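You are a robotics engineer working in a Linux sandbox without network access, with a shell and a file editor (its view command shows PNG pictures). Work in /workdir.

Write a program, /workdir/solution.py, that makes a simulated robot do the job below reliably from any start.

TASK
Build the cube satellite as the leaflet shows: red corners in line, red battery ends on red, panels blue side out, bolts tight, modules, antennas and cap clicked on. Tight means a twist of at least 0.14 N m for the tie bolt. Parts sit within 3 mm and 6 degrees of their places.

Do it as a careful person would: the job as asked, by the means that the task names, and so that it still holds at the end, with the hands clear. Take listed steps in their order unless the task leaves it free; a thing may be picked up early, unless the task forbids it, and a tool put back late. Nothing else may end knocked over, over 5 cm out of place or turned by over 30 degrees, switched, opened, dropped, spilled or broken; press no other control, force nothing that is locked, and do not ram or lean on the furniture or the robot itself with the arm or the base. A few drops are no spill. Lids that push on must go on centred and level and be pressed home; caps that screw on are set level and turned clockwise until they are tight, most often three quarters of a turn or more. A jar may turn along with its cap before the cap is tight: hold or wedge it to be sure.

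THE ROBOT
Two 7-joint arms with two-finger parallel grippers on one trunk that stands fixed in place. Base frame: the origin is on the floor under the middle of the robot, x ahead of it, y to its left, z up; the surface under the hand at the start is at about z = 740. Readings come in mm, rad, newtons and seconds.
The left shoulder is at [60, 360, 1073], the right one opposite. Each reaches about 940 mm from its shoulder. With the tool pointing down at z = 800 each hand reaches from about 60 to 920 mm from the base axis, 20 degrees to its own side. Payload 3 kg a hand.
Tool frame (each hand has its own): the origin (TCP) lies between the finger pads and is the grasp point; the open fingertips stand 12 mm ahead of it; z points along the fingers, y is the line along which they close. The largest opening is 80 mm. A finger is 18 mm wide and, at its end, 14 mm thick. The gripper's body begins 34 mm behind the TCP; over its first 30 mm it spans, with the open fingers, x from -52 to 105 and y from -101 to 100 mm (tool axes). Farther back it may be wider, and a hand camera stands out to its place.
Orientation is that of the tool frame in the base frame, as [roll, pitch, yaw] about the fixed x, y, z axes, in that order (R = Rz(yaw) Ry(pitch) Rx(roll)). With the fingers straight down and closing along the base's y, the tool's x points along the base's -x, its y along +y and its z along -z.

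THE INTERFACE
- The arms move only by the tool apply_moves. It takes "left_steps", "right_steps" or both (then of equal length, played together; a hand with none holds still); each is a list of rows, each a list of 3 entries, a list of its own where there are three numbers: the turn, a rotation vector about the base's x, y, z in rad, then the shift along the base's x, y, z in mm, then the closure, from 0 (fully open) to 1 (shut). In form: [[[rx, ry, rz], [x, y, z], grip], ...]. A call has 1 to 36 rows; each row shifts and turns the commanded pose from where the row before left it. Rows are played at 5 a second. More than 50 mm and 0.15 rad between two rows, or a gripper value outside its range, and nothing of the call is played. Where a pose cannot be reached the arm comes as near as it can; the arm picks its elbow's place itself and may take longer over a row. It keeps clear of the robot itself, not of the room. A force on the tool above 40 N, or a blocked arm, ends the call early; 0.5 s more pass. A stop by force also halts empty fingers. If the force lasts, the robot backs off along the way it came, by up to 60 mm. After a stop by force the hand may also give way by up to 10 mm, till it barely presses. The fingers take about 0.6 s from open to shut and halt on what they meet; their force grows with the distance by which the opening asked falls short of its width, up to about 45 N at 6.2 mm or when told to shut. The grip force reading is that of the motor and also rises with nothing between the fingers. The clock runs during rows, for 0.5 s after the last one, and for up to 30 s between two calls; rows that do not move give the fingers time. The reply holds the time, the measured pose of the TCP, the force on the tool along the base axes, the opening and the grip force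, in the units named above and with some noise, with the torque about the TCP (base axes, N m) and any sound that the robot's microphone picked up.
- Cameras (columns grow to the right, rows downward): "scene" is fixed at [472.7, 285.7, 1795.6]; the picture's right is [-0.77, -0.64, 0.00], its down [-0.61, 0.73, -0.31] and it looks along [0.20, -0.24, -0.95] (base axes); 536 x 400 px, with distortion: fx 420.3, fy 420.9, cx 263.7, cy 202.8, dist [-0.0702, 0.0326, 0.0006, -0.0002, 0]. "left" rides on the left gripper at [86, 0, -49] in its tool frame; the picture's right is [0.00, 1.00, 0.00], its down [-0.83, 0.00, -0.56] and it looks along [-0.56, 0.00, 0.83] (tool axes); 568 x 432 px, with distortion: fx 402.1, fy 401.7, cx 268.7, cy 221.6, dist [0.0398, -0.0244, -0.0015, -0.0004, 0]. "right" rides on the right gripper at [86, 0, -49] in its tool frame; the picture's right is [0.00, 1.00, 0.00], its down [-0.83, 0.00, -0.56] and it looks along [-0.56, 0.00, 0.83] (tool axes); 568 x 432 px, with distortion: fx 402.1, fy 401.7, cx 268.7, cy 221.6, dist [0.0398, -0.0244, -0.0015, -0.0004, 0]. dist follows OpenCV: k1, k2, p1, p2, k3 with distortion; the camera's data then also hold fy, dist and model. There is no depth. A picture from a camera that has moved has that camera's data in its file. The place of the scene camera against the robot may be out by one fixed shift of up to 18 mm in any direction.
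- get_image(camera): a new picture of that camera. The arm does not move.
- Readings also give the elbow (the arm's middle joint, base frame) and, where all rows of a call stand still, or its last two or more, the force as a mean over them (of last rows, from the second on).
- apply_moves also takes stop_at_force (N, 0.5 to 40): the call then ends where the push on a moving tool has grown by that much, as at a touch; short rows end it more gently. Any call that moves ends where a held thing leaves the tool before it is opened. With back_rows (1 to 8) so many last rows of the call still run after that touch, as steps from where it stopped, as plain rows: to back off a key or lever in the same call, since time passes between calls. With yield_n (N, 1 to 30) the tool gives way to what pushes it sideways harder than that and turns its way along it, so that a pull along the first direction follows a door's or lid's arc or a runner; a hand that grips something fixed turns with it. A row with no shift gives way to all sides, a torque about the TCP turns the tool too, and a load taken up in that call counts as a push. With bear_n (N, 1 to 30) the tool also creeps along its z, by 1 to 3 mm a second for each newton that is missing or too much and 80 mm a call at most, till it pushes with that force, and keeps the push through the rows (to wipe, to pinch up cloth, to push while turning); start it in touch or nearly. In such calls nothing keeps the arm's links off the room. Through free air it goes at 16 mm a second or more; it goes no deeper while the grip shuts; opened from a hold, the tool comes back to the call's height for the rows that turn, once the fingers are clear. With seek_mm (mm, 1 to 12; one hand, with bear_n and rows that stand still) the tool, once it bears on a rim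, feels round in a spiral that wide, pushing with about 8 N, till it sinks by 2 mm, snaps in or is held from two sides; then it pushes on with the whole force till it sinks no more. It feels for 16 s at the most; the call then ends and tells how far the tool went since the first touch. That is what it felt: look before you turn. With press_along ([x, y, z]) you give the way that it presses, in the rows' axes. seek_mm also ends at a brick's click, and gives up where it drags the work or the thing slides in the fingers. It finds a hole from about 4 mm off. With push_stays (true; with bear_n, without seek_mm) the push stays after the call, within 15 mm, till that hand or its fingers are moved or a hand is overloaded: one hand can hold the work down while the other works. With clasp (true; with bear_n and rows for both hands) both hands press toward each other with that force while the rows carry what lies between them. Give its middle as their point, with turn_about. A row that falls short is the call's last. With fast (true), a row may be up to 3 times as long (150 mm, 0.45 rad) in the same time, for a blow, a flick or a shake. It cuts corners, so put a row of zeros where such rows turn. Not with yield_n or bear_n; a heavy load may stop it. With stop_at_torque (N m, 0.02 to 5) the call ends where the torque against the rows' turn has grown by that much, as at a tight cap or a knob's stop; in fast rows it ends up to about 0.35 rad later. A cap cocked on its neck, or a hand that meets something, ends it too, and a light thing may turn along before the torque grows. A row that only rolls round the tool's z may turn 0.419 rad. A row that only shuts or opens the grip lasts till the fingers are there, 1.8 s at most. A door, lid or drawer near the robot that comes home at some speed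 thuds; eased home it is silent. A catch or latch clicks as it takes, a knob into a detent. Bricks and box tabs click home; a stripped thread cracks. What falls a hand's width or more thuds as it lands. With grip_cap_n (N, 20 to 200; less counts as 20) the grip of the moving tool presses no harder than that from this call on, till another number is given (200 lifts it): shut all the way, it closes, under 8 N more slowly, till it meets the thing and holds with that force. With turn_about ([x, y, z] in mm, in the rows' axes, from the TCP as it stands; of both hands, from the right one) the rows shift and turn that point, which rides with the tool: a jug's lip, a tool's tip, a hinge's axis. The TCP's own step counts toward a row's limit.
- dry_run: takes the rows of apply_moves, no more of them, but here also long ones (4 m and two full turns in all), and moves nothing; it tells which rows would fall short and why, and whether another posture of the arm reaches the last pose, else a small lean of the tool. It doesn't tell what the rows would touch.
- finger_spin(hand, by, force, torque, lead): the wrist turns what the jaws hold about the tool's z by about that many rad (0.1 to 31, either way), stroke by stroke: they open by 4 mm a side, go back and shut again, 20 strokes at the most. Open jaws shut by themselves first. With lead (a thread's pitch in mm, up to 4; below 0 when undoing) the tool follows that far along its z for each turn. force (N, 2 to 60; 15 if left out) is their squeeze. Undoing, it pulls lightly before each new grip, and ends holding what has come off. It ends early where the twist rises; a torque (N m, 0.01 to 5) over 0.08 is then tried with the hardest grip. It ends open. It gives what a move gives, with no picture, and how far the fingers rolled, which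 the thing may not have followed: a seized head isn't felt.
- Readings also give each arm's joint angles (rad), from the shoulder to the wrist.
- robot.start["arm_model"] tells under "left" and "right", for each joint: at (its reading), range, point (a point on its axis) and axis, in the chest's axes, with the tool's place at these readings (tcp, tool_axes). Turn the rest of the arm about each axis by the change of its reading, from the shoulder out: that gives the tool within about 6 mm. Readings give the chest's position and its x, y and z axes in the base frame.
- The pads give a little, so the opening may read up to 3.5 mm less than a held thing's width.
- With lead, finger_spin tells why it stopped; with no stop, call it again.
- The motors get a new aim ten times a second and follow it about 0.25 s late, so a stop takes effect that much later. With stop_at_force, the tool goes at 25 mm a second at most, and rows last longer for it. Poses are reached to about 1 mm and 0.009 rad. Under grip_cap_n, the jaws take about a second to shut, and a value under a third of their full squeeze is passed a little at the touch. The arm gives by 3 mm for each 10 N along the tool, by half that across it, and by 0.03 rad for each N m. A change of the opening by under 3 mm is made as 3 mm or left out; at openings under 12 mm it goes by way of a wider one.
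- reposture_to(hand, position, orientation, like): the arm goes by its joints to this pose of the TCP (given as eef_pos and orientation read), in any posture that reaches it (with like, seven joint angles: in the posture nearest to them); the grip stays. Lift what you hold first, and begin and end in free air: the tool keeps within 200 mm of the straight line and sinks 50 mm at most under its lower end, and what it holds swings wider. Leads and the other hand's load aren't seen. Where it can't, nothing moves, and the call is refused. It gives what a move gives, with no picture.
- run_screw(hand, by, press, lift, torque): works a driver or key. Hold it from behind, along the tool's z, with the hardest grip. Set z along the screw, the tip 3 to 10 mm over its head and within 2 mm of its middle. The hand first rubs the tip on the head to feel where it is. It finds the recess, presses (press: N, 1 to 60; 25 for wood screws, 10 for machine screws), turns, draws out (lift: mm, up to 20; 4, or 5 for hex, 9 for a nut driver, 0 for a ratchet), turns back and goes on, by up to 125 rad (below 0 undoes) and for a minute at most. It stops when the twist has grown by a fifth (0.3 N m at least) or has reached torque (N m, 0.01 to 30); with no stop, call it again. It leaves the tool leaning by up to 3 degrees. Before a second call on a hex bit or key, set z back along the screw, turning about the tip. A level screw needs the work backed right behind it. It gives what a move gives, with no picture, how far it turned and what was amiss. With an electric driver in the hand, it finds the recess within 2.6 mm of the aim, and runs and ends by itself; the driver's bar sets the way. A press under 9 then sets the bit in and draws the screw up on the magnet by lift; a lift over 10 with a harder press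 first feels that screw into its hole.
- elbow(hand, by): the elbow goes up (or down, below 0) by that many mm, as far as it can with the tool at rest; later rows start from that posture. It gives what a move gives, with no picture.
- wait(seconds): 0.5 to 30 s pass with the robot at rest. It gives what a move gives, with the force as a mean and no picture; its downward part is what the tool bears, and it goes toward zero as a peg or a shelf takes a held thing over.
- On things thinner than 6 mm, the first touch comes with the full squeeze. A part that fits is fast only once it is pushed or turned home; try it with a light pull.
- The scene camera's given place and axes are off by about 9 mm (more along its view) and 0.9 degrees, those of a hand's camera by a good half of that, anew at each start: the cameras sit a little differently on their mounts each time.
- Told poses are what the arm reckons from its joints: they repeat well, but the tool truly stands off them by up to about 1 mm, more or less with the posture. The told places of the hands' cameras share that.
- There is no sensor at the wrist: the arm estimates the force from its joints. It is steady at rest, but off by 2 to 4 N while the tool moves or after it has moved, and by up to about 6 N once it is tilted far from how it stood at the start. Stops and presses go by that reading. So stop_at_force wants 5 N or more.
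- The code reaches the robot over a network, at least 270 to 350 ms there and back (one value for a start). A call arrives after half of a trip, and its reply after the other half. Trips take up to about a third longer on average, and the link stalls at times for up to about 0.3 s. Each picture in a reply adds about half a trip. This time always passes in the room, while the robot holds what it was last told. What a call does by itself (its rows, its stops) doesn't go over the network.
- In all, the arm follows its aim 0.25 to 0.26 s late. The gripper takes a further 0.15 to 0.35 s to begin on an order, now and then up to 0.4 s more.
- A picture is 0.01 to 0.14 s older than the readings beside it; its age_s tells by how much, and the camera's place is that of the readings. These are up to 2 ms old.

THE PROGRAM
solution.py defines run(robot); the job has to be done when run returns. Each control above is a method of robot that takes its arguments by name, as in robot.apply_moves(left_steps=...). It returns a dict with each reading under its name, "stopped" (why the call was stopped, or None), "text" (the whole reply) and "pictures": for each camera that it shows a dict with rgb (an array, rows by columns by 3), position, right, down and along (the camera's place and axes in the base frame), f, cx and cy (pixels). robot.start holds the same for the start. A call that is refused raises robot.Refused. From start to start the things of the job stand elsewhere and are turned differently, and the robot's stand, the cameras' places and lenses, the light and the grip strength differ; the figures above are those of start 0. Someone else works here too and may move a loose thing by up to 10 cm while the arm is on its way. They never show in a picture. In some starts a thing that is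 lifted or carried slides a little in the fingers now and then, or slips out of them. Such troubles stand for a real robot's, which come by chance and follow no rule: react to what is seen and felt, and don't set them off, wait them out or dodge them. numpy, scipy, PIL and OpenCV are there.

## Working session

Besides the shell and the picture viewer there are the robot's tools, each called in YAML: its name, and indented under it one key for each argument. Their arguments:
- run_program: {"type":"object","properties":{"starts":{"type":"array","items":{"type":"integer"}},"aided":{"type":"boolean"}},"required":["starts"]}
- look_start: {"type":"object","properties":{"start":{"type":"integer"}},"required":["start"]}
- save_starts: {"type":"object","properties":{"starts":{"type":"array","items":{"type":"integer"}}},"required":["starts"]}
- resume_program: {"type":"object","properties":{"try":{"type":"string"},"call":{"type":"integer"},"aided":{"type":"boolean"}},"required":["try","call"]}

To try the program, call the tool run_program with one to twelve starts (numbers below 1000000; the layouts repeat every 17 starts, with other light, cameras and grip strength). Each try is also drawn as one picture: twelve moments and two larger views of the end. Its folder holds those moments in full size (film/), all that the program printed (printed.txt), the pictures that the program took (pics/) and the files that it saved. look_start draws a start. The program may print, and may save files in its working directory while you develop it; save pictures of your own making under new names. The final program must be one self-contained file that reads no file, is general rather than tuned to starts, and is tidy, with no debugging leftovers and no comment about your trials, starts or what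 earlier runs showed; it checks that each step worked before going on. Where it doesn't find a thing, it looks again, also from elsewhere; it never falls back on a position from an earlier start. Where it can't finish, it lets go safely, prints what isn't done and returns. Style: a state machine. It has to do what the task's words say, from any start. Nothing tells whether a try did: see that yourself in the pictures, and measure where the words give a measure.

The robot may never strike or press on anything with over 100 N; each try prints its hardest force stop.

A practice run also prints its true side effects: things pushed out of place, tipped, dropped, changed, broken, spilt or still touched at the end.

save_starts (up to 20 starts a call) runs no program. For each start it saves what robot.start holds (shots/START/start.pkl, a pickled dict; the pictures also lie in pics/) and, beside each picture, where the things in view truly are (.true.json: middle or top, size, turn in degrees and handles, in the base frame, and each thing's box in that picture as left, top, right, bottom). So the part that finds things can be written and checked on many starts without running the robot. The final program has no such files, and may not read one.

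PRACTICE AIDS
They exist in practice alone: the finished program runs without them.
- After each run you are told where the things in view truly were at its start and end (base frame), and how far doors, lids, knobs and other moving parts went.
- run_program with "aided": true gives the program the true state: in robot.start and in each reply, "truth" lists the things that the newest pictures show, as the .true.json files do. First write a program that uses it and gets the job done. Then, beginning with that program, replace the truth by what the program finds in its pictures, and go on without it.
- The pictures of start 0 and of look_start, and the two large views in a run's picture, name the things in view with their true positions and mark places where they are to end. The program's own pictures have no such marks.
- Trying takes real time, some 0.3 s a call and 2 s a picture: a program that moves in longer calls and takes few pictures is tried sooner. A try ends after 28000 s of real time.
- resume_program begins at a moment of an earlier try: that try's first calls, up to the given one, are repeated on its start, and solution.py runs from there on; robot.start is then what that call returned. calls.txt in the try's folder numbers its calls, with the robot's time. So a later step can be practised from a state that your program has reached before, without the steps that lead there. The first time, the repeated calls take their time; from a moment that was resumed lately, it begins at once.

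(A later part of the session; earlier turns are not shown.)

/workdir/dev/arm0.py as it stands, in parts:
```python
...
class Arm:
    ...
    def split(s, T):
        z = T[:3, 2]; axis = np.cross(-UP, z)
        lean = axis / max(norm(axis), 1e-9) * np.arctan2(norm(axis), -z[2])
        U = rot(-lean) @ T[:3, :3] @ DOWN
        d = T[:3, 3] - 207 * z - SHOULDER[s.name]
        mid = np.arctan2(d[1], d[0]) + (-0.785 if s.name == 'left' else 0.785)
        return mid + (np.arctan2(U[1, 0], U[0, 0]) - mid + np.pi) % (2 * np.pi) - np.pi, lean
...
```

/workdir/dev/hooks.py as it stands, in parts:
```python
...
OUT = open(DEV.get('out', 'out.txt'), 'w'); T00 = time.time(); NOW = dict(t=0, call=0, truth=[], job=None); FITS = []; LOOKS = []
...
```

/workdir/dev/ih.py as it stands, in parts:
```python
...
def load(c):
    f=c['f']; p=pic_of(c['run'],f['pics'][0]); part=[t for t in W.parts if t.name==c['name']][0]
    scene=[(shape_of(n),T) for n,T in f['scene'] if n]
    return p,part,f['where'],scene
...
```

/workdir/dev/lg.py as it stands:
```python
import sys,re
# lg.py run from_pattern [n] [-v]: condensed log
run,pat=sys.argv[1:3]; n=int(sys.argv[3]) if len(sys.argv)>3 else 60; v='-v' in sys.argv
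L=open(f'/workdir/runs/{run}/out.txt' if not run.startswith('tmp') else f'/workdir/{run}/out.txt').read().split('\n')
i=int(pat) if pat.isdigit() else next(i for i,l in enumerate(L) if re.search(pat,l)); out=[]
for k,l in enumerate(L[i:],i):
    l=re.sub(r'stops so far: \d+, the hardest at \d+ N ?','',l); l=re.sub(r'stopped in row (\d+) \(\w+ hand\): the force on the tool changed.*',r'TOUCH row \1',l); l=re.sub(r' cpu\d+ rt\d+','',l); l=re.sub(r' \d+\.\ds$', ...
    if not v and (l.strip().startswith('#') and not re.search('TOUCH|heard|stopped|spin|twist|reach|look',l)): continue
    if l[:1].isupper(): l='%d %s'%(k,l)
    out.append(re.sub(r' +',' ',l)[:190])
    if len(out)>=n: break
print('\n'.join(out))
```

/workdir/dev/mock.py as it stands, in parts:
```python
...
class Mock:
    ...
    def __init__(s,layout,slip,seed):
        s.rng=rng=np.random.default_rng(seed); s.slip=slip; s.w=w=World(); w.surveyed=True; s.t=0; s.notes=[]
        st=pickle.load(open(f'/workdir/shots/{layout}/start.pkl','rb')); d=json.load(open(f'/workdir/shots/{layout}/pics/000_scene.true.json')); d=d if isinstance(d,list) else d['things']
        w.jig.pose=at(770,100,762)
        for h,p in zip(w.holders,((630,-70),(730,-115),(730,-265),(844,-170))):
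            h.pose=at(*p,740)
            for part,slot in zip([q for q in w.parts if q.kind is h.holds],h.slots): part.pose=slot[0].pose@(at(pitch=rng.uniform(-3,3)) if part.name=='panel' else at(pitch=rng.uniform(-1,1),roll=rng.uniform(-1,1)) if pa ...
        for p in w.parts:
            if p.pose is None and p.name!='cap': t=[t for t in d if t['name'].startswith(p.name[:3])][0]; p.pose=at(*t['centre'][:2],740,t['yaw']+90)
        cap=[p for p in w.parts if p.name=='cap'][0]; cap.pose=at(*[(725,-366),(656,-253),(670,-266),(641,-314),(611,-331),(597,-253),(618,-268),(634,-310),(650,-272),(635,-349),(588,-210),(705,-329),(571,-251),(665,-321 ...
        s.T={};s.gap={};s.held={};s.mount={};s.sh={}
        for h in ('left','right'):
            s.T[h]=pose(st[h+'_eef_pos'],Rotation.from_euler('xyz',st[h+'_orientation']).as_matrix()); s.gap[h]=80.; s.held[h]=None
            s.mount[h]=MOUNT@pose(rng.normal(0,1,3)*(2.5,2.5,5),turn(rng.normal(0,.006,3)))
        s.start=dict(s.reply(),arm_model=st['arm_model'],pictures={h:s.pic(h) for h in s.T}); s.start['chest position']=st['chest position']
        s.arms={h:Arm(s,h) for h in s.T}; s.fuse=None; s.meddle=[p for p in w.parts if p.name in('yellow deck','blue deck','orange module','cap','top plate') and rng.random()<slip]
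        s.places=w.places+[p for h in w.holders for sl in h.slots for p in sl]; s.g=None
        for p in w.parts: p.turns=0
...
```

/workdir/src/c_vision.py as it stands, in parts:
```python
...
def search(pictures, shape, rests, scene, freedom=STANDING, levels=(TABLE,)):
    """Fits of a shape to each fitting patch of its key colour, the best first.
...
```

```bash
cd /workdir; python3 dev/lg.py 030_start12 "plan orange" 400 | grep -v "track None\|search\|snap\| look \|CHOOSE\|CARRY\|PICK\|RELEASE\|LOWER\|ALIGN\|RECOVER" | sed 's/orange module//' | cut -c1-150 | head -90
```

```text
 plan  (676.6 -170.9 739.0 y4.5 t0.0) left cost 3.3 w 30 pick (673.4 -171.1 758.0 y4 l-20) put (740.4 99.9 814.4 y-0 l-20) to (743.6 99.9 793.5 y-0.2 
374 APPROACH t317 tries 0 
 [161] track  (680.2 -170.2 739.1 y4.5 t0.0) e0.46 c0.88 n113 d[3.5 0.6 0. ]
 !! MISHAP Mishap the  is not where it was
 truth [676.0, -170.0, 750.0] -86.0 0 mine [ 676.6 -170.9 749.8]
384 LOCATE t326 tries 1 
 [163] track  (675.4 -170.6 740.0 y-175.2 t0.6) e0.99 c0.84 n350 d[-0.4 -0. 0.9]
 rests (675.8 -170.5 739.1 y-175.2 t0.1) vs seat [ -67.9 -270.4 -54.4] 4.9 fast False
 truth [676.0, -170.0, 750.0] -86.0 0 mine [ 675.8 -170.5 749.9]
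 plan  (675.8 -170.5 739.1 y-175.2 t0.1) right cost 3.3 w 30 pick (672.5 -170.8 758.0 y5 l-20) put (740.4 99.9 814.4 y-0 l-20) to (743.6 99.9 793.5 y-
399 APPROACH t346 tries 1 
 [164] track  (679.0 -170.9 739.1 y-175.6 t0.1) e0.67 c0.96 n113 d[ 3.2 -0.4 0. ]
 truth [676.0, -170.0, 750.0] -86.0 0 mine [ 679. -170.9 749.9]
 held (679.2 -171.4 747.4 y-175.8 t0.1) in hand [ 0.05 -0. 8.83] feeler 0
 [165] track  inhand d[-1.5 -0. 0.5] a[-0.3 15.1 0.3] e0.89 n122
 held (737.3 99.3 808.7 y-179.7 t15.1) in hand [ 3.59 -0.05 7.51] feeler 0
 truth [741.0, 100.0, 820.0] -90.0 1 mine [740.2 99.4 819.2]
 [167] track  inhand d[-1.5 -0. 0.1] a[-0.5 15.4 0.2] e0.93 n122
 held (744.5 99.4 808.0 y179.6 t0.2) in hand [ 3.57 -0.07 7.56] feeler 0
 truth [746.0, 100.0, 820.0] -91.0 15 mine [744.5 99.4 818.8]
 #175 r n6 f6 (742.2 99.4 815.0 y-0 l-35) gap 29.7 gf 23 F [-1, -1, -1] TOUCH row 6
 lowered in h 2.4
438 CHECK t381 tries 1.5 
 [174] track  (743.1 99.8 798.1 y179.8 t0.1) e0.58 c0.48 n113 d[ 0.2 -0. -0.2]
 [180] track  (743.5 99.7 798.0 y179.6 t0.9) e0.54 c0.45 n244 d[ 0.3 -0.1 -0.1]
 [186] track  (742.5 99.7 798.1 y179.9 t3.5) e0.50 c0.49 n375 d[-0.7 -0.1 0. ]
 [192] track  (743.2 99.8 798.2 y179.9 t5.4) e0.52 c0.54 n499 d[-0. -0. 0.2]
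 truth [744.0, 100.0, 808.0] -90.0 14 mine [743.5 99.5 807.1]
455 LOCATE t397 tries 1.5 
 [194] track  (744.2 142.0 754.0 y-90.5 t89.2) e0.82 c0.35 n39 d[ 0. -0.9 -1. ]
 [195] track  (539.3 231.8 752.9 y-144.3 t87.4) e0.65 c0.32 n74 d[-2.1 3. -2.2]
 [197] track  (740.9 99.2 818.4 y-179.9 t164.9) e0.96 c0.81 n289 d[-0. 0. -0.]
 rests (740.9 99.2 818.4 y-179.9 t164.9) vs seat [ 0.1 -0.7 3.7] 164.9 fast False
 truth [744.0, 100.0, 808.0] -90.0 14 mine [743.7 99.2 808. ]
 plan  (740.9 99.2 818.4 y-179.9 t164.9) left cost 2.5 w 30 pick (745.9 99.2 818.0 y-180 l-15) put (793.5 347.9 759.2 y90 l36) to (793.5 351.5 755.6 y
474 APPROACH t410 tries 1.5 
 [198] track  (741.1 99.7 818.6 y180.0 t164.9) e0.85 c0.78 n81 d[0.2 0.4 0.1]
 truth [744.0, 100.0, 808.0] -90.0 14 mine [743.9 99.6 808.1]
 #197 l n9 f7 (746.1 100.1 827.7 y180 l-15) gap 43.8 gf 0 F [0, 0, 1] TOUCH row 8
 !! MISHAP Mishap the fingers met something above the 
 plan  (741.1 99.7 818.6 y180.0 t164.9) left cost 2.2 w 30 pick (746.2 99.6 818.1 y180 l-15) put (793.5 347.9 759.2 y90 l36) to (793.5 351.5 755.6 y90
489 APPROACH t437 tries 2.5 
 [199] track  (743.8 99.7 818.5 y179.7 t164.9) e0.65 c0.62 n81 d[ 2.6 0.1 -0. ]
 truth [745.0, 100.0, 805.0] -90.0 0 mine [746.6 99.7 808.1]
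 held (743.8 99.2 825.7 y179.5 t165.0) in hand [ 0.86 -0. 10.29] feeler 0
 [200] track  inhand d[-1.8 0. -5.6] a[0. 7.9 0.1] e0.80 n122
 held (794.5 349.4 759.4 y89.7 t106.1) in hand [ 0.48 0.01 15.66] feeler 0
 truth [795.0, 340.0, 757.0] -180.0 51 mine [794.5 339. 756.5]
 [201] track  inhand d[-1.1 0. -5.8] a[0. 7.9 0. ] e0.80 n122
 held (794.2 351.7 764.5 y89.7 t113.8) in hand [ 0.43 0.01 15.7 ] feeler 0
 truth [794.0, 343.0, 762.0] 180.0 43 mine [794.2 341.8 760.1]
 #216 l n5 f6 (793.7 349.0 764.6 y90 l28) gap 29.3 gf 23 F [0, 0, -1] TOUCH row 5
 lowered in h -0.2
527 CHECK t475 tries 3 
 [204] track  (792.6 358.8 759.2 y89.7 t113.5) e0.52 c0.97 n61 d[-1.4 7.3 1.2]
 [207] track  (793.0 359.8 755.7 y90.0 t114.0) e0.31 c0.94 n149 d[-0.1 7.9 0.2]
 [210] track  (792.8 358.7 756.0 y90.2 t113.8) e0.33 c0.92 n220 d[-0.1 7.2 0.5]
 [213] track  (793.1 359.0 755.2 y90.2 t114.3) e0.36 c0.90 n301 d[-0.1 8. -0.4]
 truth [794.0, 352.0, 748.0] -180.0 90 mine [793.7 341.2 751. ]
540 LOCATE t490 tries 3 
 [215] track  (793.6 342.6 747.8 y87.4 t89.4) e0.86 c0.54 n318 d[ 0. 0.1 -0.2]
 rests (793.6 342.6 748.0 y104.1 t89.9) vs seat [ 0.2 11.8 -3.2] 156.1 fast False
 truth [794.0, 352.0, 748.0] -180.0 90 mine [793.7 353.4 748. ]
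 plan  (793.6 342.6 748.0 y104.1 t89.9) left cost 7.3 w 30 pick (793.7 358.7 755.3 y90 l40) put (613.0 -165.3 760.0 y-0 l-26) to (613.1 -165.3 742.3 y
554 APPROACH t504 tries 3 
 [216] track  (793.7 342.4 748.0 y104.4 t89.9) e0.78 c1.00 n65 d[ 0.1 -0.2 0. ]
 truth [794.0, 352.0, 748.0] -180.0 90 mine [793.7 353.2 748. ]
 held (793.4 342.3 755.6 y137.2 t89.9) in hand [-0.56 -0. 8.92] feeler 0
 [217] track  inhand d[-0. -0. 0.2] a[ 0.1 -0.4 -0. ] e0.85 n134
 held (613.0 -165.6 751.6 y0.0 t23.6) in hand [-0.68 0. 8.76] feeler 0
 truth [617.0, -166.0, 760.0] 90.0 24 mine [ 617.4 -165.6 761.5]
 lowered in h 1.0
582 CHECK t537 tries 3 
 [220] track  (608.5 -165.8 739.6 y-0.0 t23.1) e0.30 c1.00 n87 d[-4.7 -0.5 -2.9]
 [223] track  (607.4 -166.1 736.9 y0.2 t24.0) e0.51 c0.49 n200 d[-7. -0.8 -5. ]
 [226] track  (605.1 -166.7 744.0 y0.6 t20.9) e0.45 c0.39 n332 d[-8.5 -1.4 -0.8]
 [229] track  (606.5 -166.2 739.8 y0.2 t21.8) e0.44 c0.51 n462 d[-6.8 -0.6 -2.6]
 truth [612.0, -166.0, 750.0] 90.0 0 mine [ 617.6 -165.8 753.4]
596 LOCATE t559 tries 3 
 [231] track  (611.6 -166.4 761.8 y0.2 t179.6) e0.99 c0.75 n254 d[-0.2 -0. 1.2]
 rests (611.7 -166.3 760.6 y0.0 t180.0) vs seat [-5.8 -1.1 -2.4] 156.0 fast False
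 truth [612.0, -166.0, 750.0] 90.0 0 mine [ 611.7 -166.3 749.8]
 plan  (611.7 -166.3 760.6 y0.0 t180.0) right cost 4.4 w 30 pick (608.5 -166.3 759.5 y0 l-20) put (613.5 -219.7 758.1 y-90 l46) to (613.5 -222.0 755.6
610 APPROACH t572 tries 3 
 [232] track  (611.7 -166.3 760.7 y1.0 t180.0) e0.67 c0.79 n81 d[-0. 0. 0.1]
 truth [612.0, -166.0, 750.0] 90.0 0 mine [ 611.7 -166.3 749.9]
 held (611.8 -166.3 768.2 y1.0 t179.9) in hand [ 0.85 0. 10.21] feeler 0
 [233] track  inhand d[ 0.6 -0. -1.3] a[ 0.1 14.9 -0.3] e0.82 n122
 held (614.3 -222.4 763.3 y-89.8 t99.2) in hand [ 2.11 0.04 10.14] feeler 0
 truth [614.0, -213.0, 760.0] -1.0 66 mine [ 614.3 -211.7 761.6]
```

```bash
cd /workdir; python3 dev/lg.py 030_start11 "plan orange" 400 | grep -v "track None\|search\|snap\| look \|CHOOSE\|CARRY\|PICK\|RELEASE\|LOWER\|ALIGN\|RECOVER" | sed 's/orange module//' | cut -c1-150 | head -16; grep -A24 "^TAKE_STOCK" runs/030_start0/out.txt | head -0; grep -B30 -m1 "snap" runs/030_start0/out.txt | grep -v "panel (\|bolt (\|antenna (\|cell (\|#\|\[" | cut -c1-100
```

```text
 plan  (618.3 -170.4 739.0 y-23.2 t0.1) left cost 0.0 w 30 pick (618.4 -170.4 758.5 y-23 l0) put (744.1 99.8 815.0 y0 l-0) to (744.1 99.8 793.5 y0.2 t
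347 APPROACH t291 tries 0 
 [160] track  (618.4 -171.1 739.1 y-23.4 t0.1) e0.88 c1.00 n113 d[ 0.1 -0.7 0.1]
 truth [617.0, -170.0, 750.0] -113.0 0 mine [ 618.4 -171.1 749.9]
 held (618.4 -171.2 747.5 y-23.4 t0.2) in hand [ 0.24 -0. 7.78] feeler 0
 #148 l n16 (682.0 -34.8 831.5 y-11 l-0) gap 0.0 gf 29 F [0, 0, -1] stopped in row 8 (left hand): the held thing left the tool; the commanded pose is 
 !! MISHAP Slip stopped in row 8 (left hand): the held thing left the tool; the commanded pose is now the measured one
365 LOCATE t308 tries 1 
 [162] track  (648.0 22.8 747.8 y-122.1 t86.9) e0.88 c0.99 n257 d[-0.2 -0.3 -0.2]
 rests (648.2 23.1 748.0 y169.3 t90.0) vs seat [-99.6 -86.8 -56.3] 108.9 fast False
 truth [645.0, 14.0, 748.0] -20.0 90 mine [644.5 13. 748. ]
378 MAKE_ROOM t320 tries 1 
 !! MISHAP Mishap no grip takes the  to its place
384 LOCATE t324 tries 2 
 [164] track  (648.4 23.4 749.7 y73.9 t92.2) e0.84 c0.91 n299 d[-0.1 0.2 1.7]
 rests (648.5 23.3 748.0 y27.1 t90.1) fast False
   jig (769.9 99.4 762.0 y-0.1 t0.0)
   cradle (629.3 -70.2 740.0 y-0.1 t0.0)
   bolt block (728.9 -116.6 740.0 y-179.9 t0.0)
   antenna stand (730.0 -265.5 740.1 y0.0 t0.1)
   panel rack (843.9 -170.3 740.0 y0.1 t0.0)
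   yellow deck (623.1 271.8 739.9 y-4.6 t0.1)
   green deck (648.3 418.1 740.0 y12.5 t0.1)
   blue deck (795.2 279.0 740.0 y-8.3 t0.2)
   top plate (797.1 413.1 739.9 y-1.8 t0.2)
   orange module (689.1 -166.0 739.0 y3.1 t0.0)
   purple module (618.5 -216.0 739.0 y-22.7 t0.1)
   cap (727.9 -369.3 739.9 y-161.5 t0.1)
  snap 49
```

```bash
cd /workdir; python3 dev/lg.py 030_start8 "plan cell" 400 | grep -v "track None\|snap\| look \|CHOOSE\|CARRY\|PICK\|RELEASE\|LOWER\|ALIGN\|RECOVER" | cut -c1-150 | head -60
```

```text
 plan cell (609.2 -70.2 755.0 y-0.0 t90.0) left cost 1.3 w 18 pick (607.5 -70.2 761.3 y-90 l15) put (801.0 99.3 790.0 y-90 l-0) to (799.5 99.3 774.0 y
185 APPROACH t179 tries 0 cell
 [122] track cradle (630.2 -70.7 740.0 y-0.0 t0.0) e0.72 c0.50 n118 d[-0. -0.5 0. ]
 [123] track cell (609.0 -70.2 755.0 y0.1 t90.0) e0.75 c0.96 n105 d[-0.2 0.1 -0. ]
 truth [609.0, -70.0, 755.0] -90.0 0 mine [609. -70.3 755. ]
 held (609.5 -70.5 760.6 y-0.1 t90.0) in hand [0.6 0. 8.18] feeler 0
 #77 l n14 (759.9 64.0 823.3 y-90 l3) gap 0.0 gf 20 F [-1, 0, -2] stopped in row 10 (left hand): the held thing left the tool; the commanded pose is n
 !! MISHAP Slip stopped in row 10 (left hand): the held thing left the tool; the commanded pose is now the measured one
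204 LOCATE t196 tries 1 cell
 [124] search cell (700.3 1.5 749.0 y101.0 t90.1) e0.85 c0.96 n284
 [124] search cell (648.0 -77.0 749.0 y0.5 t89.8) e0.94 c0.50 n18
 [125] track cell (700.3 1.4 748.3 y101.0 t89.7) e0.87 c0.96 n285 d[ 0.1 -0.1 -0.6]
 rests (700.3 1.5 749.0 y101.0 t90.1) vs seat [-99.6 -98.2 -25. ] 101.0 fast False
 truth [700.0, 2.0, 749.0] 11.0 98 mine [699.9 1.4 749. ]
 plan cell (651.2 -70.2 755.0 y-0.0 t90.0) left cost 3.8 w 64 pick (651.2 -70.2 761.5 y-0 l-0) put (609.2 -70.2 761.5 y-0 l-0) to (609.2 -70.2 755.0 y
219 APPROACH t210 tries 1 cell
 [126] track cradle (629.9 -70.7 740.5 y-0.0 t0.0) e0.50 c0.50 n129 d[-0.3 -0.5 0.5]
 [127] track cell (650.7 -70.3 755.0 y-0.1 t90.0) e0.52 c0.99 n92 d[-0.5 -0.1 -0. ]
 truth [651.0, -70.0, 755.0] -90.0 0 mine [650.5 -70.4 755.5]
 held (650.7 -71.1 763.1 y-0.2 t90.0) in hand [-0.16 0.35 6.41] feeler 0
 [128] track cell inhand d[ 0.5 0. -0.1] a[ 0.2 -0.1 0. ] e0.89 n174
 [129] track cradle (630.6 -70.7 740.4 y-0.0 t0.0) e0.49 c0.50 n78 d[ 0.4 -0.5 0.4]
 held (610.0 -70.5 769.8 y0.3 t90.1) in hand [-0.65 0.39 6.54] feeler 0
 truth [610.0, -70.0, 769.0] -90.0 0 mine [610. -70.1 769.8]
 #97 l n8 f6 (609.4 -71.1 761.8 y-0 l-0) gap 64.6 gf 26 F [0, 0, -1] TOUCH row 8
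 lowered in h -0.1
 plan cell (609.2 -70.2 755.0 y-0.0 t90.0) left cost 1.3 w 18 pick (607.5 -70.2 761.3 y-90 l15) put (801.0 99.3 790.0 y-90 l-0) to (799.5 99.3 774.0 y
252 APPROACH t240 tries 1.5 cell
 [130] track cradle (630.2 -70.6 740.3 y-0.0 t0.0) e0.59 c0.50 n152 d[-0. -0.4 0.3]
 [131] track cell (609.6 -70.2 755.0 y-0.0 t90.0) e0.64 c0.96 n105 d[0.4 0.1 0. ]
 truth [610.0, -71.0, 755.0] -90.0 0 mine [609.6 -70.2 755.3]
 #105 l n9 f7 (608.0 -70.5 763.2 y-90 l15) gap 30.0 gf 0 F [-2, -1, 0] TOUCH row 9
 held (610.6 -70.5 762.9 y0.0 t90.0) in hand [ 0.18 -0. 9.33] feeler 0
 #109 l n14 (673.4 -12.3 828.8 y-90 l10) gap 0.0 gf 20 F [-3, -1, -1] stopped in row 6 (left hand): the held thing left the tool; the commanded pose i
 !! MISHAP Slip stopped in row 6 (left hand): the held thing left the tool; the commanded pose is now the measured one
272 LOCATE t259 tries 2.5 cell
 [132] search cell (699.5 6.9 748.9 y100.3 t90.0) e0.85 c0.90 n202
 [133] track cell (699.7 6.9 748.5 y100.4 t89.8) e0.85 c0.89 n186 d[ 0.2 0. -0.4]
 [134] search cell (699.7 6.9 748.3 y100.3 t90.1) e0.86 c0.90 n184
 [134] search cell (699.7 6.9 748.2 y100.3 t90.0) e0.87 c0.88 n181
 [135] track cell (699.6 6.9 748.5 y100.3 t90.1) e0.86 c0.89 n192 d[-0.1 0. 0.2]
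 [136] track cell (699.7 6.9 748.3 y100.3 t89.9) e0.87 c0.88 n181 d[-0. 0. 0.1]
 [137] track cell (699.7 6.9 748.4 y100.3 t89.9) e0.86 c0.89 n181 d[0. 0. 0.]
 [138] search cell (701.0 5.4 745.9 y101.4 t89.8) e0.96 c0.80 n49
 [141] search cell (699.0 7.7 751.0 y99.0 t92.6) e0.91 c0.99 n44
 [142] search cell (703.5 -3.4 749.4 y123.2 t111.9) e0.46 c0.82 n54
 [145] search cell (705.6 1.0 749.7 y139.8 t109.2) e0.60 c0.86 n62
 [146] search cell (700.2 5.1 748.8 y100.9 t90.5) e0.96 c0.75 n55
 [151] search cell (700.3 3.3 751.5 y98.3 t87.6) e0.89 c0.97 n61
 [152] search cell (702.8 2.5 741.5 y103.7 t84.0) e0.93 c0.96 n44
 [157] search cell (697.7 2.4 743.5 y100.0 t90.9) e0.93 c0.91 n40
 [158] search cell (701.0 5.1 747.7 y99.9 t89.3) e0.86 c0.66 n57
 [163] search cell (699.3 6.8 747.6 y101.0 t91.4) e0.94 c1.00 n51
 [164] search cell (699.5 6.8 747.9 y100.9 t90.6) e0.91 c0.82 n70
 [169] search cell (698.7 6.5 747.2 y100.5 t89.7) e0.98 c0.99 n48
 !! MISHAP Mishap the cell is not in sight
 truth [695.0, -34.0, 749.0] -122.0 67 mine [675. -12.1 760. ]
371 LOCATE t420 tries 6.5 cell
 [170] search cell (699.4 6.2 749.0 y99.8 t90.0) e0.80 c0.89 n194
 [171] track cell (700.0 6.5 747.3 y100.3 t90.0) e0.89 c0.88 n161 d[ 0.6 0.3 -1.7]
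```

```bash
cd /workdir; n=$(grep -n -m1 "did not arrive" runs/030_start1/out.txt | cut -d: -f1); python3 dev/lg.py 030_start1 $((n-45)) 75 -v | grep -v "CHOOSE\|snap" | cut -c1-210
```

```text
 #290 r n2 (814.4 99.4 929.2 y-180 l36) gap 70.3 gf 34 F [-2, 1, 0] 
 #291 look r (814.4 99.4 929.2 y-180 l36)
 [247] track panel inhand d[-0.1 0. -1.7] a[ 0. 0.3 -0.3] e0.82 n680
 [248] track None (770.3 99.1 761.8 y0.2 t0.0) e0.83 c0.85 n382 d[ 0.2 -0.5 -0.2]
 held (817.0 99.6 853.6 y-180.0 t0.2) in hand [-18.01 0.04 29.11] feeler 0
 truth [816.0, 100.0, 894.0] 90.0 0 mine [816.9 99.5 895. ]
666 LOWER t600 tries 0.5 panel
 #292 r n4 (814.3 99.7 923.8 y-180 l36) gap 70.3 gf 34 F [-2, 0, 1] 
 #293 r n8 f6 (814.5 100.0 914.9 y-180 l36) gap 70.3 gf 34 F [-1, 2, 1] 
 #294 r n12 f7 (814.0 99.7 873.3 y-179 l36) gap 70.3 gf 34 F [0, 1, 0] 
 lowered in h 35.9
671 RELEASE t609 tries 0.5 panel
 #295 r n3 (814.0 99.6 873.5 y-179 l36) gap 77.3 gf 0 F [0, 1, 1] 
 #296 r n4 (813.9 99.6 889.1 y-179 l36) gap 77.3 gf 0 F [-2, 1, -2] 
 #297 r n3 (814.1 99.7 918.9 y-179 l36) gap 77.3 gf 0 F [0, 2, -1] 
677 SEAT t614 tries 1 panel
 #298 r n29 (401.1 -518.7 1002.4 y-0 l0) gap 77.3 gf 0 F [0, 2, 1] 
 #299 l n23 (823.7 97.3 908.3 y-45 l-8) gap 0.0 gf 24 F [-1, -1, 0] 
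 #300 l n20 f8 (825.0 97.6 858.6 y-45 l-8) gap 0.0 gf 24 F [-1, -1, 3] TOUCH row 20
 #301 l n4 (824.6 97.7 903.0 y-45 l-8) gap 0.0 gf 24 F [-1, -1, 0] 
 #302 l n3 (824.6 97.7 902.9 y-45 l-8) gap 49.6 gf 0 F [0, -1, 0] 
 seat -> accept
684 ACCEPT t635 tries 1 panel
 plan panel (868.5 -124.5 744.1 y-0.1 t0.1) right cost 3.5 w 70.4 pick (867.1 -124.6 818.3 y180 l24) put (770.3 51.8 872.2 y-90 l24) to (770.3 53.3 762.0 y90.2 t0.0) FINAL
688 APPROACH t635 tries 0 panel
 #303 l n23 (400.4 519.4 1001.8 y-0 l-0) gap 49.6 gf 0 F [0, -2, -1] 
 #305 r n28 (866.5 -123.6 861.6 y180 l24) gap 77.3 gf 0 F [0, 0, -1] 
 #306 look r (866.5 -123.6 861.6 y180 l24)
 [249] track panel rack (844.8 -169.6 740.2 y-0.0 t0.1) e0.87 c0.50 n343 d[0.4 0.9 0.1]
 [250] track panel (868.5 -124.5 744.1 y-0.1 t1.8) e0.94 c0.50 n98 d[-0. 0.1 -0. ]
 truth [868.0, -124.0, 785.0] -90.0 2 mine [ 867.6 -123.6 785.6]
695 PICK t648 tries 0 panel
 #307 r n2 (864.7 -123.1 854.7 y180 l26) gap 77.3 gf 0 F [1, 1, 1] 
 #308 r n9 f7 (864.4 -122.9 818.6 y180 l26) gap 77.3 gf 0 F [-1, 3, 1] 
 #309 r n3 (864.4 -122.9 818.2 y180 l26) gap 70.3 gf 34 F [0, 2, 1] 
 #310 r n2 (864.7 -123.3 826.0 y180 l26) gap 70.3 gf 34 F [0, 2, -1] 
 held (869.3 -123.4 752.0 y-0.2 t1.9) in hand [-11.31 0. 30.68] feeler 0
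701 CARRY t655 tries 0 panel
 #311 r n36 (833.7 -65.4 880.1 y90 l-19) gap 70.3 gf 34 F [0, 1, 0] right hand out of reach, approached as far as the arm can: row 15 (row 15: joint 1 at its end (1 is at the shoulder); shor
 #312 r n5 (833.3 -65.4 880.1 y89 l-19) gap 70.3 gf 34 F [0, 0, 0] right hand out of reach, approached as far as the arm can: row 1 (row 1: joint 1 at its end (1 is at the shoulder); short b
 !! MISHAP Mishap the hand did not arrive
705 RECOVER t660 tries 1 panel
 #313 r n4 (833.2 -65.5 894.7 y89 l-19) gap 70.3 gf 34 F [1, 1, 1] 
707 CARRY t662 tries 1 panel
 #314 r n28 (831.2 -64.2 896.5 y83 l-19) gap 70.3 gf 34 F [-1, 1, 0] right hand out of reach, approached as far as the arm can: row 3 (row 3: joint 1 at its end (1 is at the shoulder); short
 !! MISHAP Mishap the hand did not arrive
710 RECOVER t663 tries 2 panel
 #315 r n4 (831.0 -63.4 911.8 y83 l-19) gap 70.3 gf 34 F [-1, 1, -1] 
712 CARRY t665 tries 2 panel
 #316 r n27 (828.3 -60.0 912.8 y74 l-18) gap 70.3 gf 34 F [0, 2, 0] right hand out of reach, approached as far as the arm can: row 3 (row 3: joint 1 at its end (1 is at the shoulder); short 
 !! MISHAP Mishap the hand did not arrive
715 RECOVER t666 tries 3 panel
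 #317 r n4 (828.3 -59.8 927.8 y73 l-18) gap 70.3 gf 34 F [0, 2, 1] 
717 CARRY t668 tries 3 panel
 #318 r n26 (827.4 -59.1 927.9 y70 l-18) gap 70.3 gf 34 F [1, 0, 1] right hand out of reach, approached as far as the arm can: row 2 (row 2: joint 1 at its end (1 is at the shoulder); short 
 !! MISHAP Mishap the hand did not arrive
720 RECOVER t669 tries 4 panel
 #319 r n4 (827.5 -59.4 942.7 y70 l-18) gap 70.3 gf 34 F [0, 0, 0] 
722 CARRY t671 tries 4 panel
 #320 r n25 (826.4 -59.7 942.9 y68 l-18) gap 70.3 gf 34 F [1, 1, 0] right hand out of reach, approached as far as the arm can: row 2 (row 2: joint 1 at its end (1 is at the shoulder); short 
 !! MISHAP Mishap the hand did not arrive
725 RECOVER t672 tries 5 panel
 #321 r n4 (826.5 -59.6 957.4 y68 l-18) gap 70.3 gf 34 F [0, 1, -2] 
727 SET_ASIDE t674 tries 5 panel
728 CARRY t674 tries 6 panel
 #322 r n18 (867.2 -124.9 847.3 y180 l24) gap 70.3 gf 34 F [-2, 2, 1] 
730 ALIGN t678 tries 6 panel
 #323 look r (867.2 -124.9 847.3 y180 l24)
 #324 r n3 (866.3 -124.4 839.5 y180 l24) gap 70.3 gf 34 F [-1, 0, 2] 
 #325 look r (866.3 -124.4 839.5 y180 l24)
 [251] track panel inhand d[ 0.4 -0. 0.3] a[ 0.2 0.1 -0.1] e0.89 n218
```

```bash
cd /workdir; cat > dev/sl.py <<'EOF'
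import re,glob,sys,collections
S=collections.defaultdict(list)
for f in sorted(glob.glob('/workdir/runs/*/out.txt')):
    run=f.split('/')[-2]
    if len(sys.argv)>1 and not any(run.startswith(a) for a in sys.argv[1:]): continue
    st=None; cur=None; seq=[]
    for l in open(f):
        if l[:1].isupper():
            st=l.split()[0]
            if st=='PICK': name=l.split('tries')[1].split()[1]; t0=float(l.split()[1][1:])
        m=re.search(r'held .* in hand \[(.*?)\]',l)
        if m and st=='PICK': cur=[name[:3],'']; seq.append(cur); z=float(m[1].split()[2])
        if cur and 'left the tool' in l and 'MISHAP' not in l: cur[1]='!OUT(%s z%.0f %s)'%(st[:3],z,re.search(r'row (\d+)',l)[1])
        m=re.search(r'inhand d\[(.*?)\]',l)
        if m and cur and not cur[1]:
            d=list(map(float,m[1].split()))
            if d[2]<-2.5: cur[1]='~%.0f'%-d[2]
    if seq: print(run.replace('_start','/'),' '.join(a+b for a,b in seq))
EOF
python3 dev/sl.py | cut -c1-260
```

```text
023/3 yel cel cel cel gre ora
023/5 yel cel
023/6 yel cel cel cel cel gre ora blu pur
026/3 yel cel cel cel gre ora ora
026/5 yel cel cel cel gre ora
026/6 yel cel cel cel gre ora blu pur
026/7 yel cel cel cel gre ora ora ora
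027/3 yel cel cel cel gre ora blu pur pan pan pan pan pan pan top bol bol bol bol
027/5 yel cel cel cel gre ora blu pur pan pan pan pan pan top bol bol bol bol
027/6 yel cel cel cel gre ora ora blu pur pan pan pan pan pan top bol bol bol bol
027/7 yel cel cel cel gre ora ora blu pur pan pan
029/6 cap ant ant
030/0 yel cel cel cel gre
030/1 yel cel cel cel gre ora blu pur pan pan pan pan pan
030/10 yel cel cel cel gre cap ora
030/11 yel cel cel cel gre ora!OUT(CAR z8 8)
030/12 yel cel cel cel gre ora ora~6 ora ora ora ora
030/13 yel cel cel cel gre ora!OUT(CAR z9 11) ora blu pur pan pan pan pan pan top bol bol bol bol cap ant ant
030/2 yel cel cel cel gre ora
030/4 yel cel cel cel gre ora blu pur pan pan pan pan pan top bol bol bol bol cap ant ant
030/7 yel cel cel cel gre ora
030/8 yel cel!OUT(CAR z8 10) cel cel!OUT(CAR z9 6)
```

```bash
cd /workdir; python3 - <<'EOF'
import pickle
s=pickle.load(open('shots/0/start.pkl','rb'))
for h in ('left','right'):
    m=s['arm_model'][h]; print(h)
    for k,v in m.items(): print('  ',k,v)
EOF
grep -h "out of reach" runs/0[23]*/out.txt | cut -c1-330 | head -5; grep -c "out of reach" runs/0[23]*/out.txt | grep -v ":0"; sed -n '311,313p' runs/030_start1/calls.txt | cut -c1-400; grep -h "plan panel" runs/030_start{1,4,13}/out.txt runs/027*/out.txt | cut -c1-170
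```

```text
left
   at [0.27524, -0.22323, 0.11292, 2.37574, 0.03037, 0.98821, 0.36774]
   range [[-2.86234, 2.86234], [-1.72788, 1.72788], [-2.86234, 2.86234], [0.10472, 3.03687], [-2.86234, 2.86234], [-0.57596, 3.12414], [-3.64774, 2.07694]]
   point [[60.0, 360.0, 0.0], [60.0, 360.0, 0.0], [-7.3, 379.0, 308.2], [67.1, 348.3, 326.3], [407.6, 214.1, 183.8], [407.6, 214.1, 183.8], [489.6, 182.4, 76.8]]
   axis [[0.0, 0.0, -1.0], [0.2717, 0.9624, 0.0], [0.2131, -0.0602, -0.9752], [0.3757, 0.9264, 0.0249], [-0.7787, 0.301, 0.5505], [0.3603, 0.9328, -0.0004], [0.0004, 0.0003, 1.0]]
   slides [False, False, False, False, False, False, False]
   tcp [489.6, 182.3, -23.2]
   tool_axes [[-1.0, 0.0008, 0.0004], [0.0008, 1.0, -0.0003], [-0.0004, -0.0003, -1.0]]
right
   at [0.16389, 0.16755, 0.07871, 2.06298, -0.01641, 0.91176, 0.25185]
   range [[-2.86234, 2.86234], [-1.72788, 1.72788], [-2.86234, 2.86234], [0.10472, 3.03687], [-2.86234, 2.86234], [-0.57596, 3.12414], [-3.64774, 2.07694]]
   point [[60.0, -360.0, 0.0], [60.0, -360.0, 0.0], [112.0, -351.4, 311.6], [190.9, -331.8, 297.9], [534.2, -244.9, 127.8], [534.2, -244.9, 127.8], [619.4, -223.0, 20.8]]
   axis [[0.0, 0.0, 1.0], [-0.1632, 0.9866, 0.0], [0.1646, 0.0272, 0.986], [-0.2392, 0.9709, 0.0131], [0.7655, 0.1969, -0.6125], [-0.249, 0.9685, 0.0001], [-0.0003, 0.0, -1.0]]
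   slides [False, False, False, False, False, False, False]
   tcp [619.4, -223.0, -79.2]
   tool_axes [[-1.0, 0.0002, 0.0003], [0.0002, 1.0, 0.0], [-0.0003, 0.0, -1.0]]
      #243 r n8 (740.5 162.2 875.4 y-0 l-20) gap 29.2 gf 35 F [1, -1, 0] right hand out of reach, approached as far as the arm can: row 4 (row 4: the arm is stretched; short by 16.0 mm and 0.0 rad)
      #220 r n8 (746.1 120.2 877.5 y0 l-11) gap 29.6 gf 35 F [0, 1, -1] right hand out of reach, approached as far as the arm can: row 2 (row 2: the arm is stretched; short by 7.0 mm and 0.0 rad) stops so far: 2, the hardest at 40 N
      #311 r n36 (833.7 -65.4 880.1 y90 l-19) gap 70.3 gf 34 F [0, 1, 0] right hand out of reach, approached as far as the arm can: row 15 (row 15: joint 1 at its end (1 is at the shoulder); short by 6.0 mm and 0.122 rad) stops so far: 1, the hardest at 40 N
      #312 r n5 (833.3 -65.4 880.1 y89 l-19) gap 70.3 gf 34 F [0, 0, 0] right hand out of reach, approached as far as the arm can: row 1 (row 1: joint 1 at its end (1 is at the shoulder); short by 5.0 mm and 0.122 rad) stops so far: 1, the hardest at 40 N
      #314 r n28 (831.2 -64.2 896.5 y83 l-19) gap 70.3 gf 34 F [-1, 1, 0] right hand out of reach, approached as far as the arm can: row 3 (row 3: joint 1 at its end (1 is at the shoulder); short by 7.0 mm and 0.122 rad) stops so far: 1, the hardest at 40 N
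runs/023_start6/out.txt:1
runs/026_start6/out.txt:1
runs/030_start1/out.txt:9
311 659.0 s apply_moves
312 660.0 s apply_moves
313 661.7 s apply_moves
  plan panel (820.3 -216.4 744.1 y-0.1 t0.1) right cost 5.7 w 2 pick (820.4 -218.5 819.0 y-90 l36) put (768.0 146.1 872.9 y-180 l36) to (770.0 146.1 762.0 y-89.8 t0.0) FI
  plan panel (820.5 -124.4 744.1 y-0.1 t0.1) right cost 9.9 w 70.4 pick (820.2 -124.5 818.6 y180 l6) put (820.7 -216.5 818.6 y-0 l6) to (820.3 -216.4 744.1 y179.9 t0.1) R
  plan panel (820.3 -216.4 744.1 y179.9 t0.1) right cost 5.9 w 70.4 pick (818.3 -216.5 818.0 y180 l36) put (814.5 99.8 871.8 y-180 l36) to (816.6 99.8 762.0 y-179.8 t0.0)
  plan panel (868.5 -124.5 744.1 y-0.1 t0.1) right cost 3.5 w 70.4 pick (867.1 -124.6 818.3 y180 l24) put (770.3 51.8 872.2 y-90 l24) to (770.3 53.3 762.0 y90.2 t0.0) FIN
  plan panel (868.5 -124.5 744.1 y-0.1 t0.1) right cost 3.2 w 70.4 pick (867.1 -124.6 818.3 y180 l24) put (770.3 51.8 872.2 y-90 l24) to (770.3 53.3 762.0 y90.2 t0.0) FIN
  plan panel (868.3 -216.5 744.1 y-0.1 t0.1) right cost 3.4 w 70.4 pick (867.3 -216.6 818.4 y180 l18) put (770.3 52.2 872.3 y-90 l18) to (770.3 53.3 762.0 y90.2 t0.0) FIN
  plan panel (868.5 -124.5 744.1 y-0.1 t0.1) right cost 3.9 w 70.4 pick (866.8 -124.6 818.1 y180 l30) put (770.3 51.5 872.0 y-90 l30) to (770.3 53.3 762.0 y90.2 t0.0) FIN
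  plan panel (868.5 -124.5 744.1 y-0.1 t0.1) right cost 4.2 w 70.4 pick (866.5 -124.6 817.9 y180 l36) put (770.3 51.2 871.8 y-90 l36) to (770.3 53.3 762.0 y90.2 t0.0) FIN
  plan panel (868.3 -216.5 744.1 y-0.1 t0.1) right cost 4.4 w 70.4 pick (867.3 -216.6 818.4 y-0 l-18) put (770.3 52.2 872.3 y90 l-18) to (770.3 53.3 762.0 y90.2 t0.0) FIN
  plan panel (868.3 -216.5 744.1 y-0.1 t0.1) right cost 4.4 w 70.4 pick (867.0 -216.6 818.3 y-0 l-24) put (770.3 51.8 872.2 y90 l-24) to (770.3 53.3 762.0 y90.2 t0.0) FIN
  plan panel (868.5 -124.5 744.1 y-0.1 t0.1) right cost 5.2 w 70.4 pick (866.2 -124.6 817.7 y180 l42) put (770.3 50.9 871.6 y-90 l42) to (770.3 53.3 762.0 y90.2 t0.0) FIN
  plan panel (868.3 -216.5 744.1 y-0.1 t0.1) right cost 5.3 w 70.4 pick (866.6 -216.6 818.1 y-0 l-30) put (770.3 51.5 872.0 y90 l-30) to (770.3 53.3 762.0 y90.2 t0.0) FIN
  plan panel (868.3 -216.5 744.1 y-0.1 t0.1) right cost 5.8 w 70.4 pick (866.3 -216.6 817.9 y-0 l-36) put (770.3 51.2 871.8 y90 l-36) to (770.3 53.3 762.0 y90.2 t0.0) FIN
  plan panel (868.5 -124.5 744.1 y-0.1 t0.1) right cost 6.2 w 70.4 pick (867.1 -124.6 818.3 y180 l24) put (770.3 51.8 872.2 y-90 l24) to (770.3 53.3 762.0 y90.2 t0.0) FIN
  plan panel (820.0 -214.9 743.8 y0.3 t0.2) right cost 5.4 w 2 pick (819.8 -217.0 818.7 y-90 l36) put (768.1 146.4 872.9 y180 l36) to (770.2 146.4 762.0 y-90.2 t0.0) FINA
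  plan panel (819.4 -122.9 743.8 y0.3 t0.2) right cost 9.8 w 70.4 pick (818.8 -123.0 818.3 y-180 l6) put (820.1 -215.0 818.3 y0 l6) to (820.0 -214.9 743.8 y-179.7 t0.2) R
  plan panel (820.0 -214.9 743.8 y-179.7 t0.2) right cost 6.0 w 70.4 pick (817.7 -215.0 817.6 y-180 l36) put (814.4 99.9 871.8 y180 l36) to (816.4 99.8 762.0 y179.8 t0.0)
  plan panel (867.4 -122.7 744.0 y0.3 t0.2) right cost 3.5 w 70.4 pick (865.8 -122.7 818.2 y-180 l24) put (769.8 52.2 872.2 y-90 l24) to (769.8 53.6 762.0 y89.8 t0.0) FIN
  plan panel (868.0 -214.7 744.0 y0.3 t0.2) right cost 0.9 w 70.4 pick (867.0 -214.7 818.4 y-180 l12) put (722.9 100.2 872.4 y180 l12) to (723.6 100.2 762.0 y-0.2 t0.0) F
  plan panel (819.6 -216.5 744.2 y0.2 t0.1) right cost 5.7 w 2 pick (819.7 -218.5 819.0 y-90 l36) put (767.5 145.5 872.9 y180 l36) to (769.5 145.5 762.0 y-90.2 t0.0) FINA
  plan panel (819.3 -124.5 744.0 y0.2 t0.1) right cost 9.8 w 70.4 pick (819.1 -124.4 818.5 y-180 l6) put (820.1 -216.4 818.6 y0 l6) to (819.6 -216.5 744.2 y-179.8 t0.1) R
  plan panel (819.6 -216.5 744.2 y-179.8 t0.1) right cost 5.8 w 70.4 pick (817.7 -216.4 818.0 y-180 l36) put (813.7 99.0 871.8 y180 l36) to (815.8 99.0 762.0 y179.8 t0.0)
  plan panel (867.6 -216.4 744.1 y0.2 t0.1) right cost 3.5 w 70.4 pick (866.6 -216.3 818.4 y-180 l18) put (769.2 51.7 872.3 y-90 l18) to (769.2 52.7 762.0 y89.8 t0.0) FIN
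  plan panel (867.3 -124.4 743.9 y0.2 t0.1) right cost 1.4 w 70.4 pick (866.3 -124.3 818.2 y-180 l18) put (721.9 99.3 872.3 y180 l18) to (723.0 99.3 762.0 y-0.2 t0.0) FIN
  plan panel (821.1 -216.0 744.1 y0.5 t0.2) right cost 5.7 w 2 pick (821.0 -217.9 819.0 y-89 l36) put (768.1 146.4 872.9 y180 l36) to (770.2 146.4 762.0 y-90.0 t0.0) FINA
  plan panel (820.4 -124.0 743.8 y0.5 t0.2) right cost 10.0 w 70.4 pick (819.9 -123.8 818.3 y-180 l6) put (821.4 -215.8 818.6 y0 l6) to (821.1 -216.0 744.1 y-179.5 t0.2) 
  plan panel (821.0 -123.5 744.2 y0.3 t1.2) right cost 9.4 w 70.4 pick (822.2 -123.5 818.6 y-180 l5) put (821.4 -215.8 818.6 y0 l6) to (821.1 -216.0 744.1 y-179.5 t0.2) R
  plan panel (820.6 -216.3 744.4 y179.9 t0.1) right cost 6.0 w 70.4 pick (818.3 -216.2 818.2 y180 l36) put (814.5 100.0 871.8 y180 l36) to (816.6 100.0 762.0 y180.0 t0.0)
  plan panel (868.4 -123.6 743.9 y0.5 t0.2) right cost 3.2 w 70.4 pick (866.8 -123.5 818.1 y-179 l24) put (770.1 52.2 872.2 y-90 l24) to (770.1 53.6 762.0 y90.0 t0.0) FIN
  plan panel (869.1 -215.6 744.2 y0.5 t0.2) right cost 0.9 w 70.4 pick (868.3 -215.4 818.6 y-180 l12) put (723.0 100.0 872.4 y180 l12) to (723.8 100.0 762.0 y-0.0 t0.0) F
  plan panel (820.1 -215.9 744.0 y-0.0 t0.1) right cost 5.8 w 2 pick (820.1 -218.1 818.8 y-90 l36) put (768.4 146.2 872.9 y-180 l36) to (770.5 146.2 762.0 y-89.9 t0.0) FI
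  plan panel (820.2 -123.9 744.1 y-0.0 t0.1) right cost 10.0 w 70.4 pick (819.8 -124.0 818.6 y180 l6) put (820.5 -216.0 818.5 y-0 l6) to (820.1 -215.9 744.0 y180.0 t0.1) 
  plan panel (819.7 -216.0 743.8 y180.0 t0.1) right cost 6.0 w 70.4 pick (817.7 -216.1 817.6 y180 l36) put (814.9 99.9 871.8 y-180 l36) to (817.0 99.9 762.0 y-179.9 t0.0)
  plan panel (868.2 -123.9 744.1 y-0.0 t0.1) right cost 3.2 w 70.4 pick (866.8 -124.0 818.3 y180 l24) put (770.6 52.0 872.2 y-90 l24) to (770.6 53.4 762.0 y90.1 t0.0) FIN
  plan panel (868.1 -215.9 744.0 y-0.0 t0.1) right cost 0.9 w 70.4 pick (867.4 -216.0 818.4 y180 l12) put (723.4 99.8 872.4 y-180 l12) to (724.2 99.8 762.0 y0.1 t0.0) FIN
  plan panel (820.3 -216.3 744.0 y0.1 t0.1) right cost 5.4 w 2 pick (820.4 -218.4 818.8 y-90 l36) put (768.0 146.1 872.9 y180 l36) to (770.1 146.1 762.0 y-90.0 t0.0) FINA
  plan panel (820.1 -124.3 744.1 y0.1 t0.1) right cost 9.9 w 70.4 pick (819.8 -124.4 818.5 y-180 l6) put (820.7 -216.4 818.5 y0 l6) to (820.3 -216.3 744.0 y-179.9 t0.1) R
  plan panel (820.7 -216.8 746.6 y-179.9 t0.1) right cost 5.9 w 70.4 pick (818.7 -216.9 820.4 y-180 l36) put (814.4 99.7 871.8 y180 l36) to (816.4 99.7 762.0 y180.0 t0.0)
  plan panel (868.1 -124.2 744.0 y0.1 t0.1) right cost 3.2 w 70.4 pick (866.8 -124.3 818.2 y-180 l24) put (770.0 51.9 872.2 y-90 l24) to (770.0 53.3 762.0 y90.0 t0.0) FIN
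  plan panel (868.3 -216.2 744.0 y0.1 t0.1) right cost 0.9 w 70.4 pick (867.6 -216.3 818.4 y-180 l12) put (722.9 99.7 872.4 y180 l12) to (723.6 99.7 762.0 y-0.0 t0.0) FIN
  plan panel (820.2 -215.9 743.9 y0.3 t0.1) right cost 5.7 w 2 pick (820.3 -218.1 818.7 y-90 l36) put (767.4 146.5 872.9 y180 l36) to (769.5 146.5 762.0 y-90.0 t0.0) FINA
  plan panel (819.7 -123.9 744.1 y0.3 t0.1) right cost 9.9 w 70.4 pick (819.3 -124.1 818.6 y-180 l6) put (820.6 -216.1 818.4 y0 l6) to (820.2 -215.9 743.9 y-179.7 t0.1) R
  plan panel (865.3 -215.7 763.6 y-1.2 t8.4) right cost 9.5 w 70.4 pick (854.5 -213.1 837.2 y179 l14) put (820.6 -216.1 818.4 y0 l6) to (820.2 -215.9 743.9 y-179.7 t0.1) 
  plan panel (813.8 -116.1 749.5 y0.0 t25.6) right cost 12.5 w 70.4 pick (788.6 -133.4 817.0 y6 l15) put (818.5 -216.1 817.9 y-180 l30) to (820.2 -215.9 743.9 y-179.7 t0.
```

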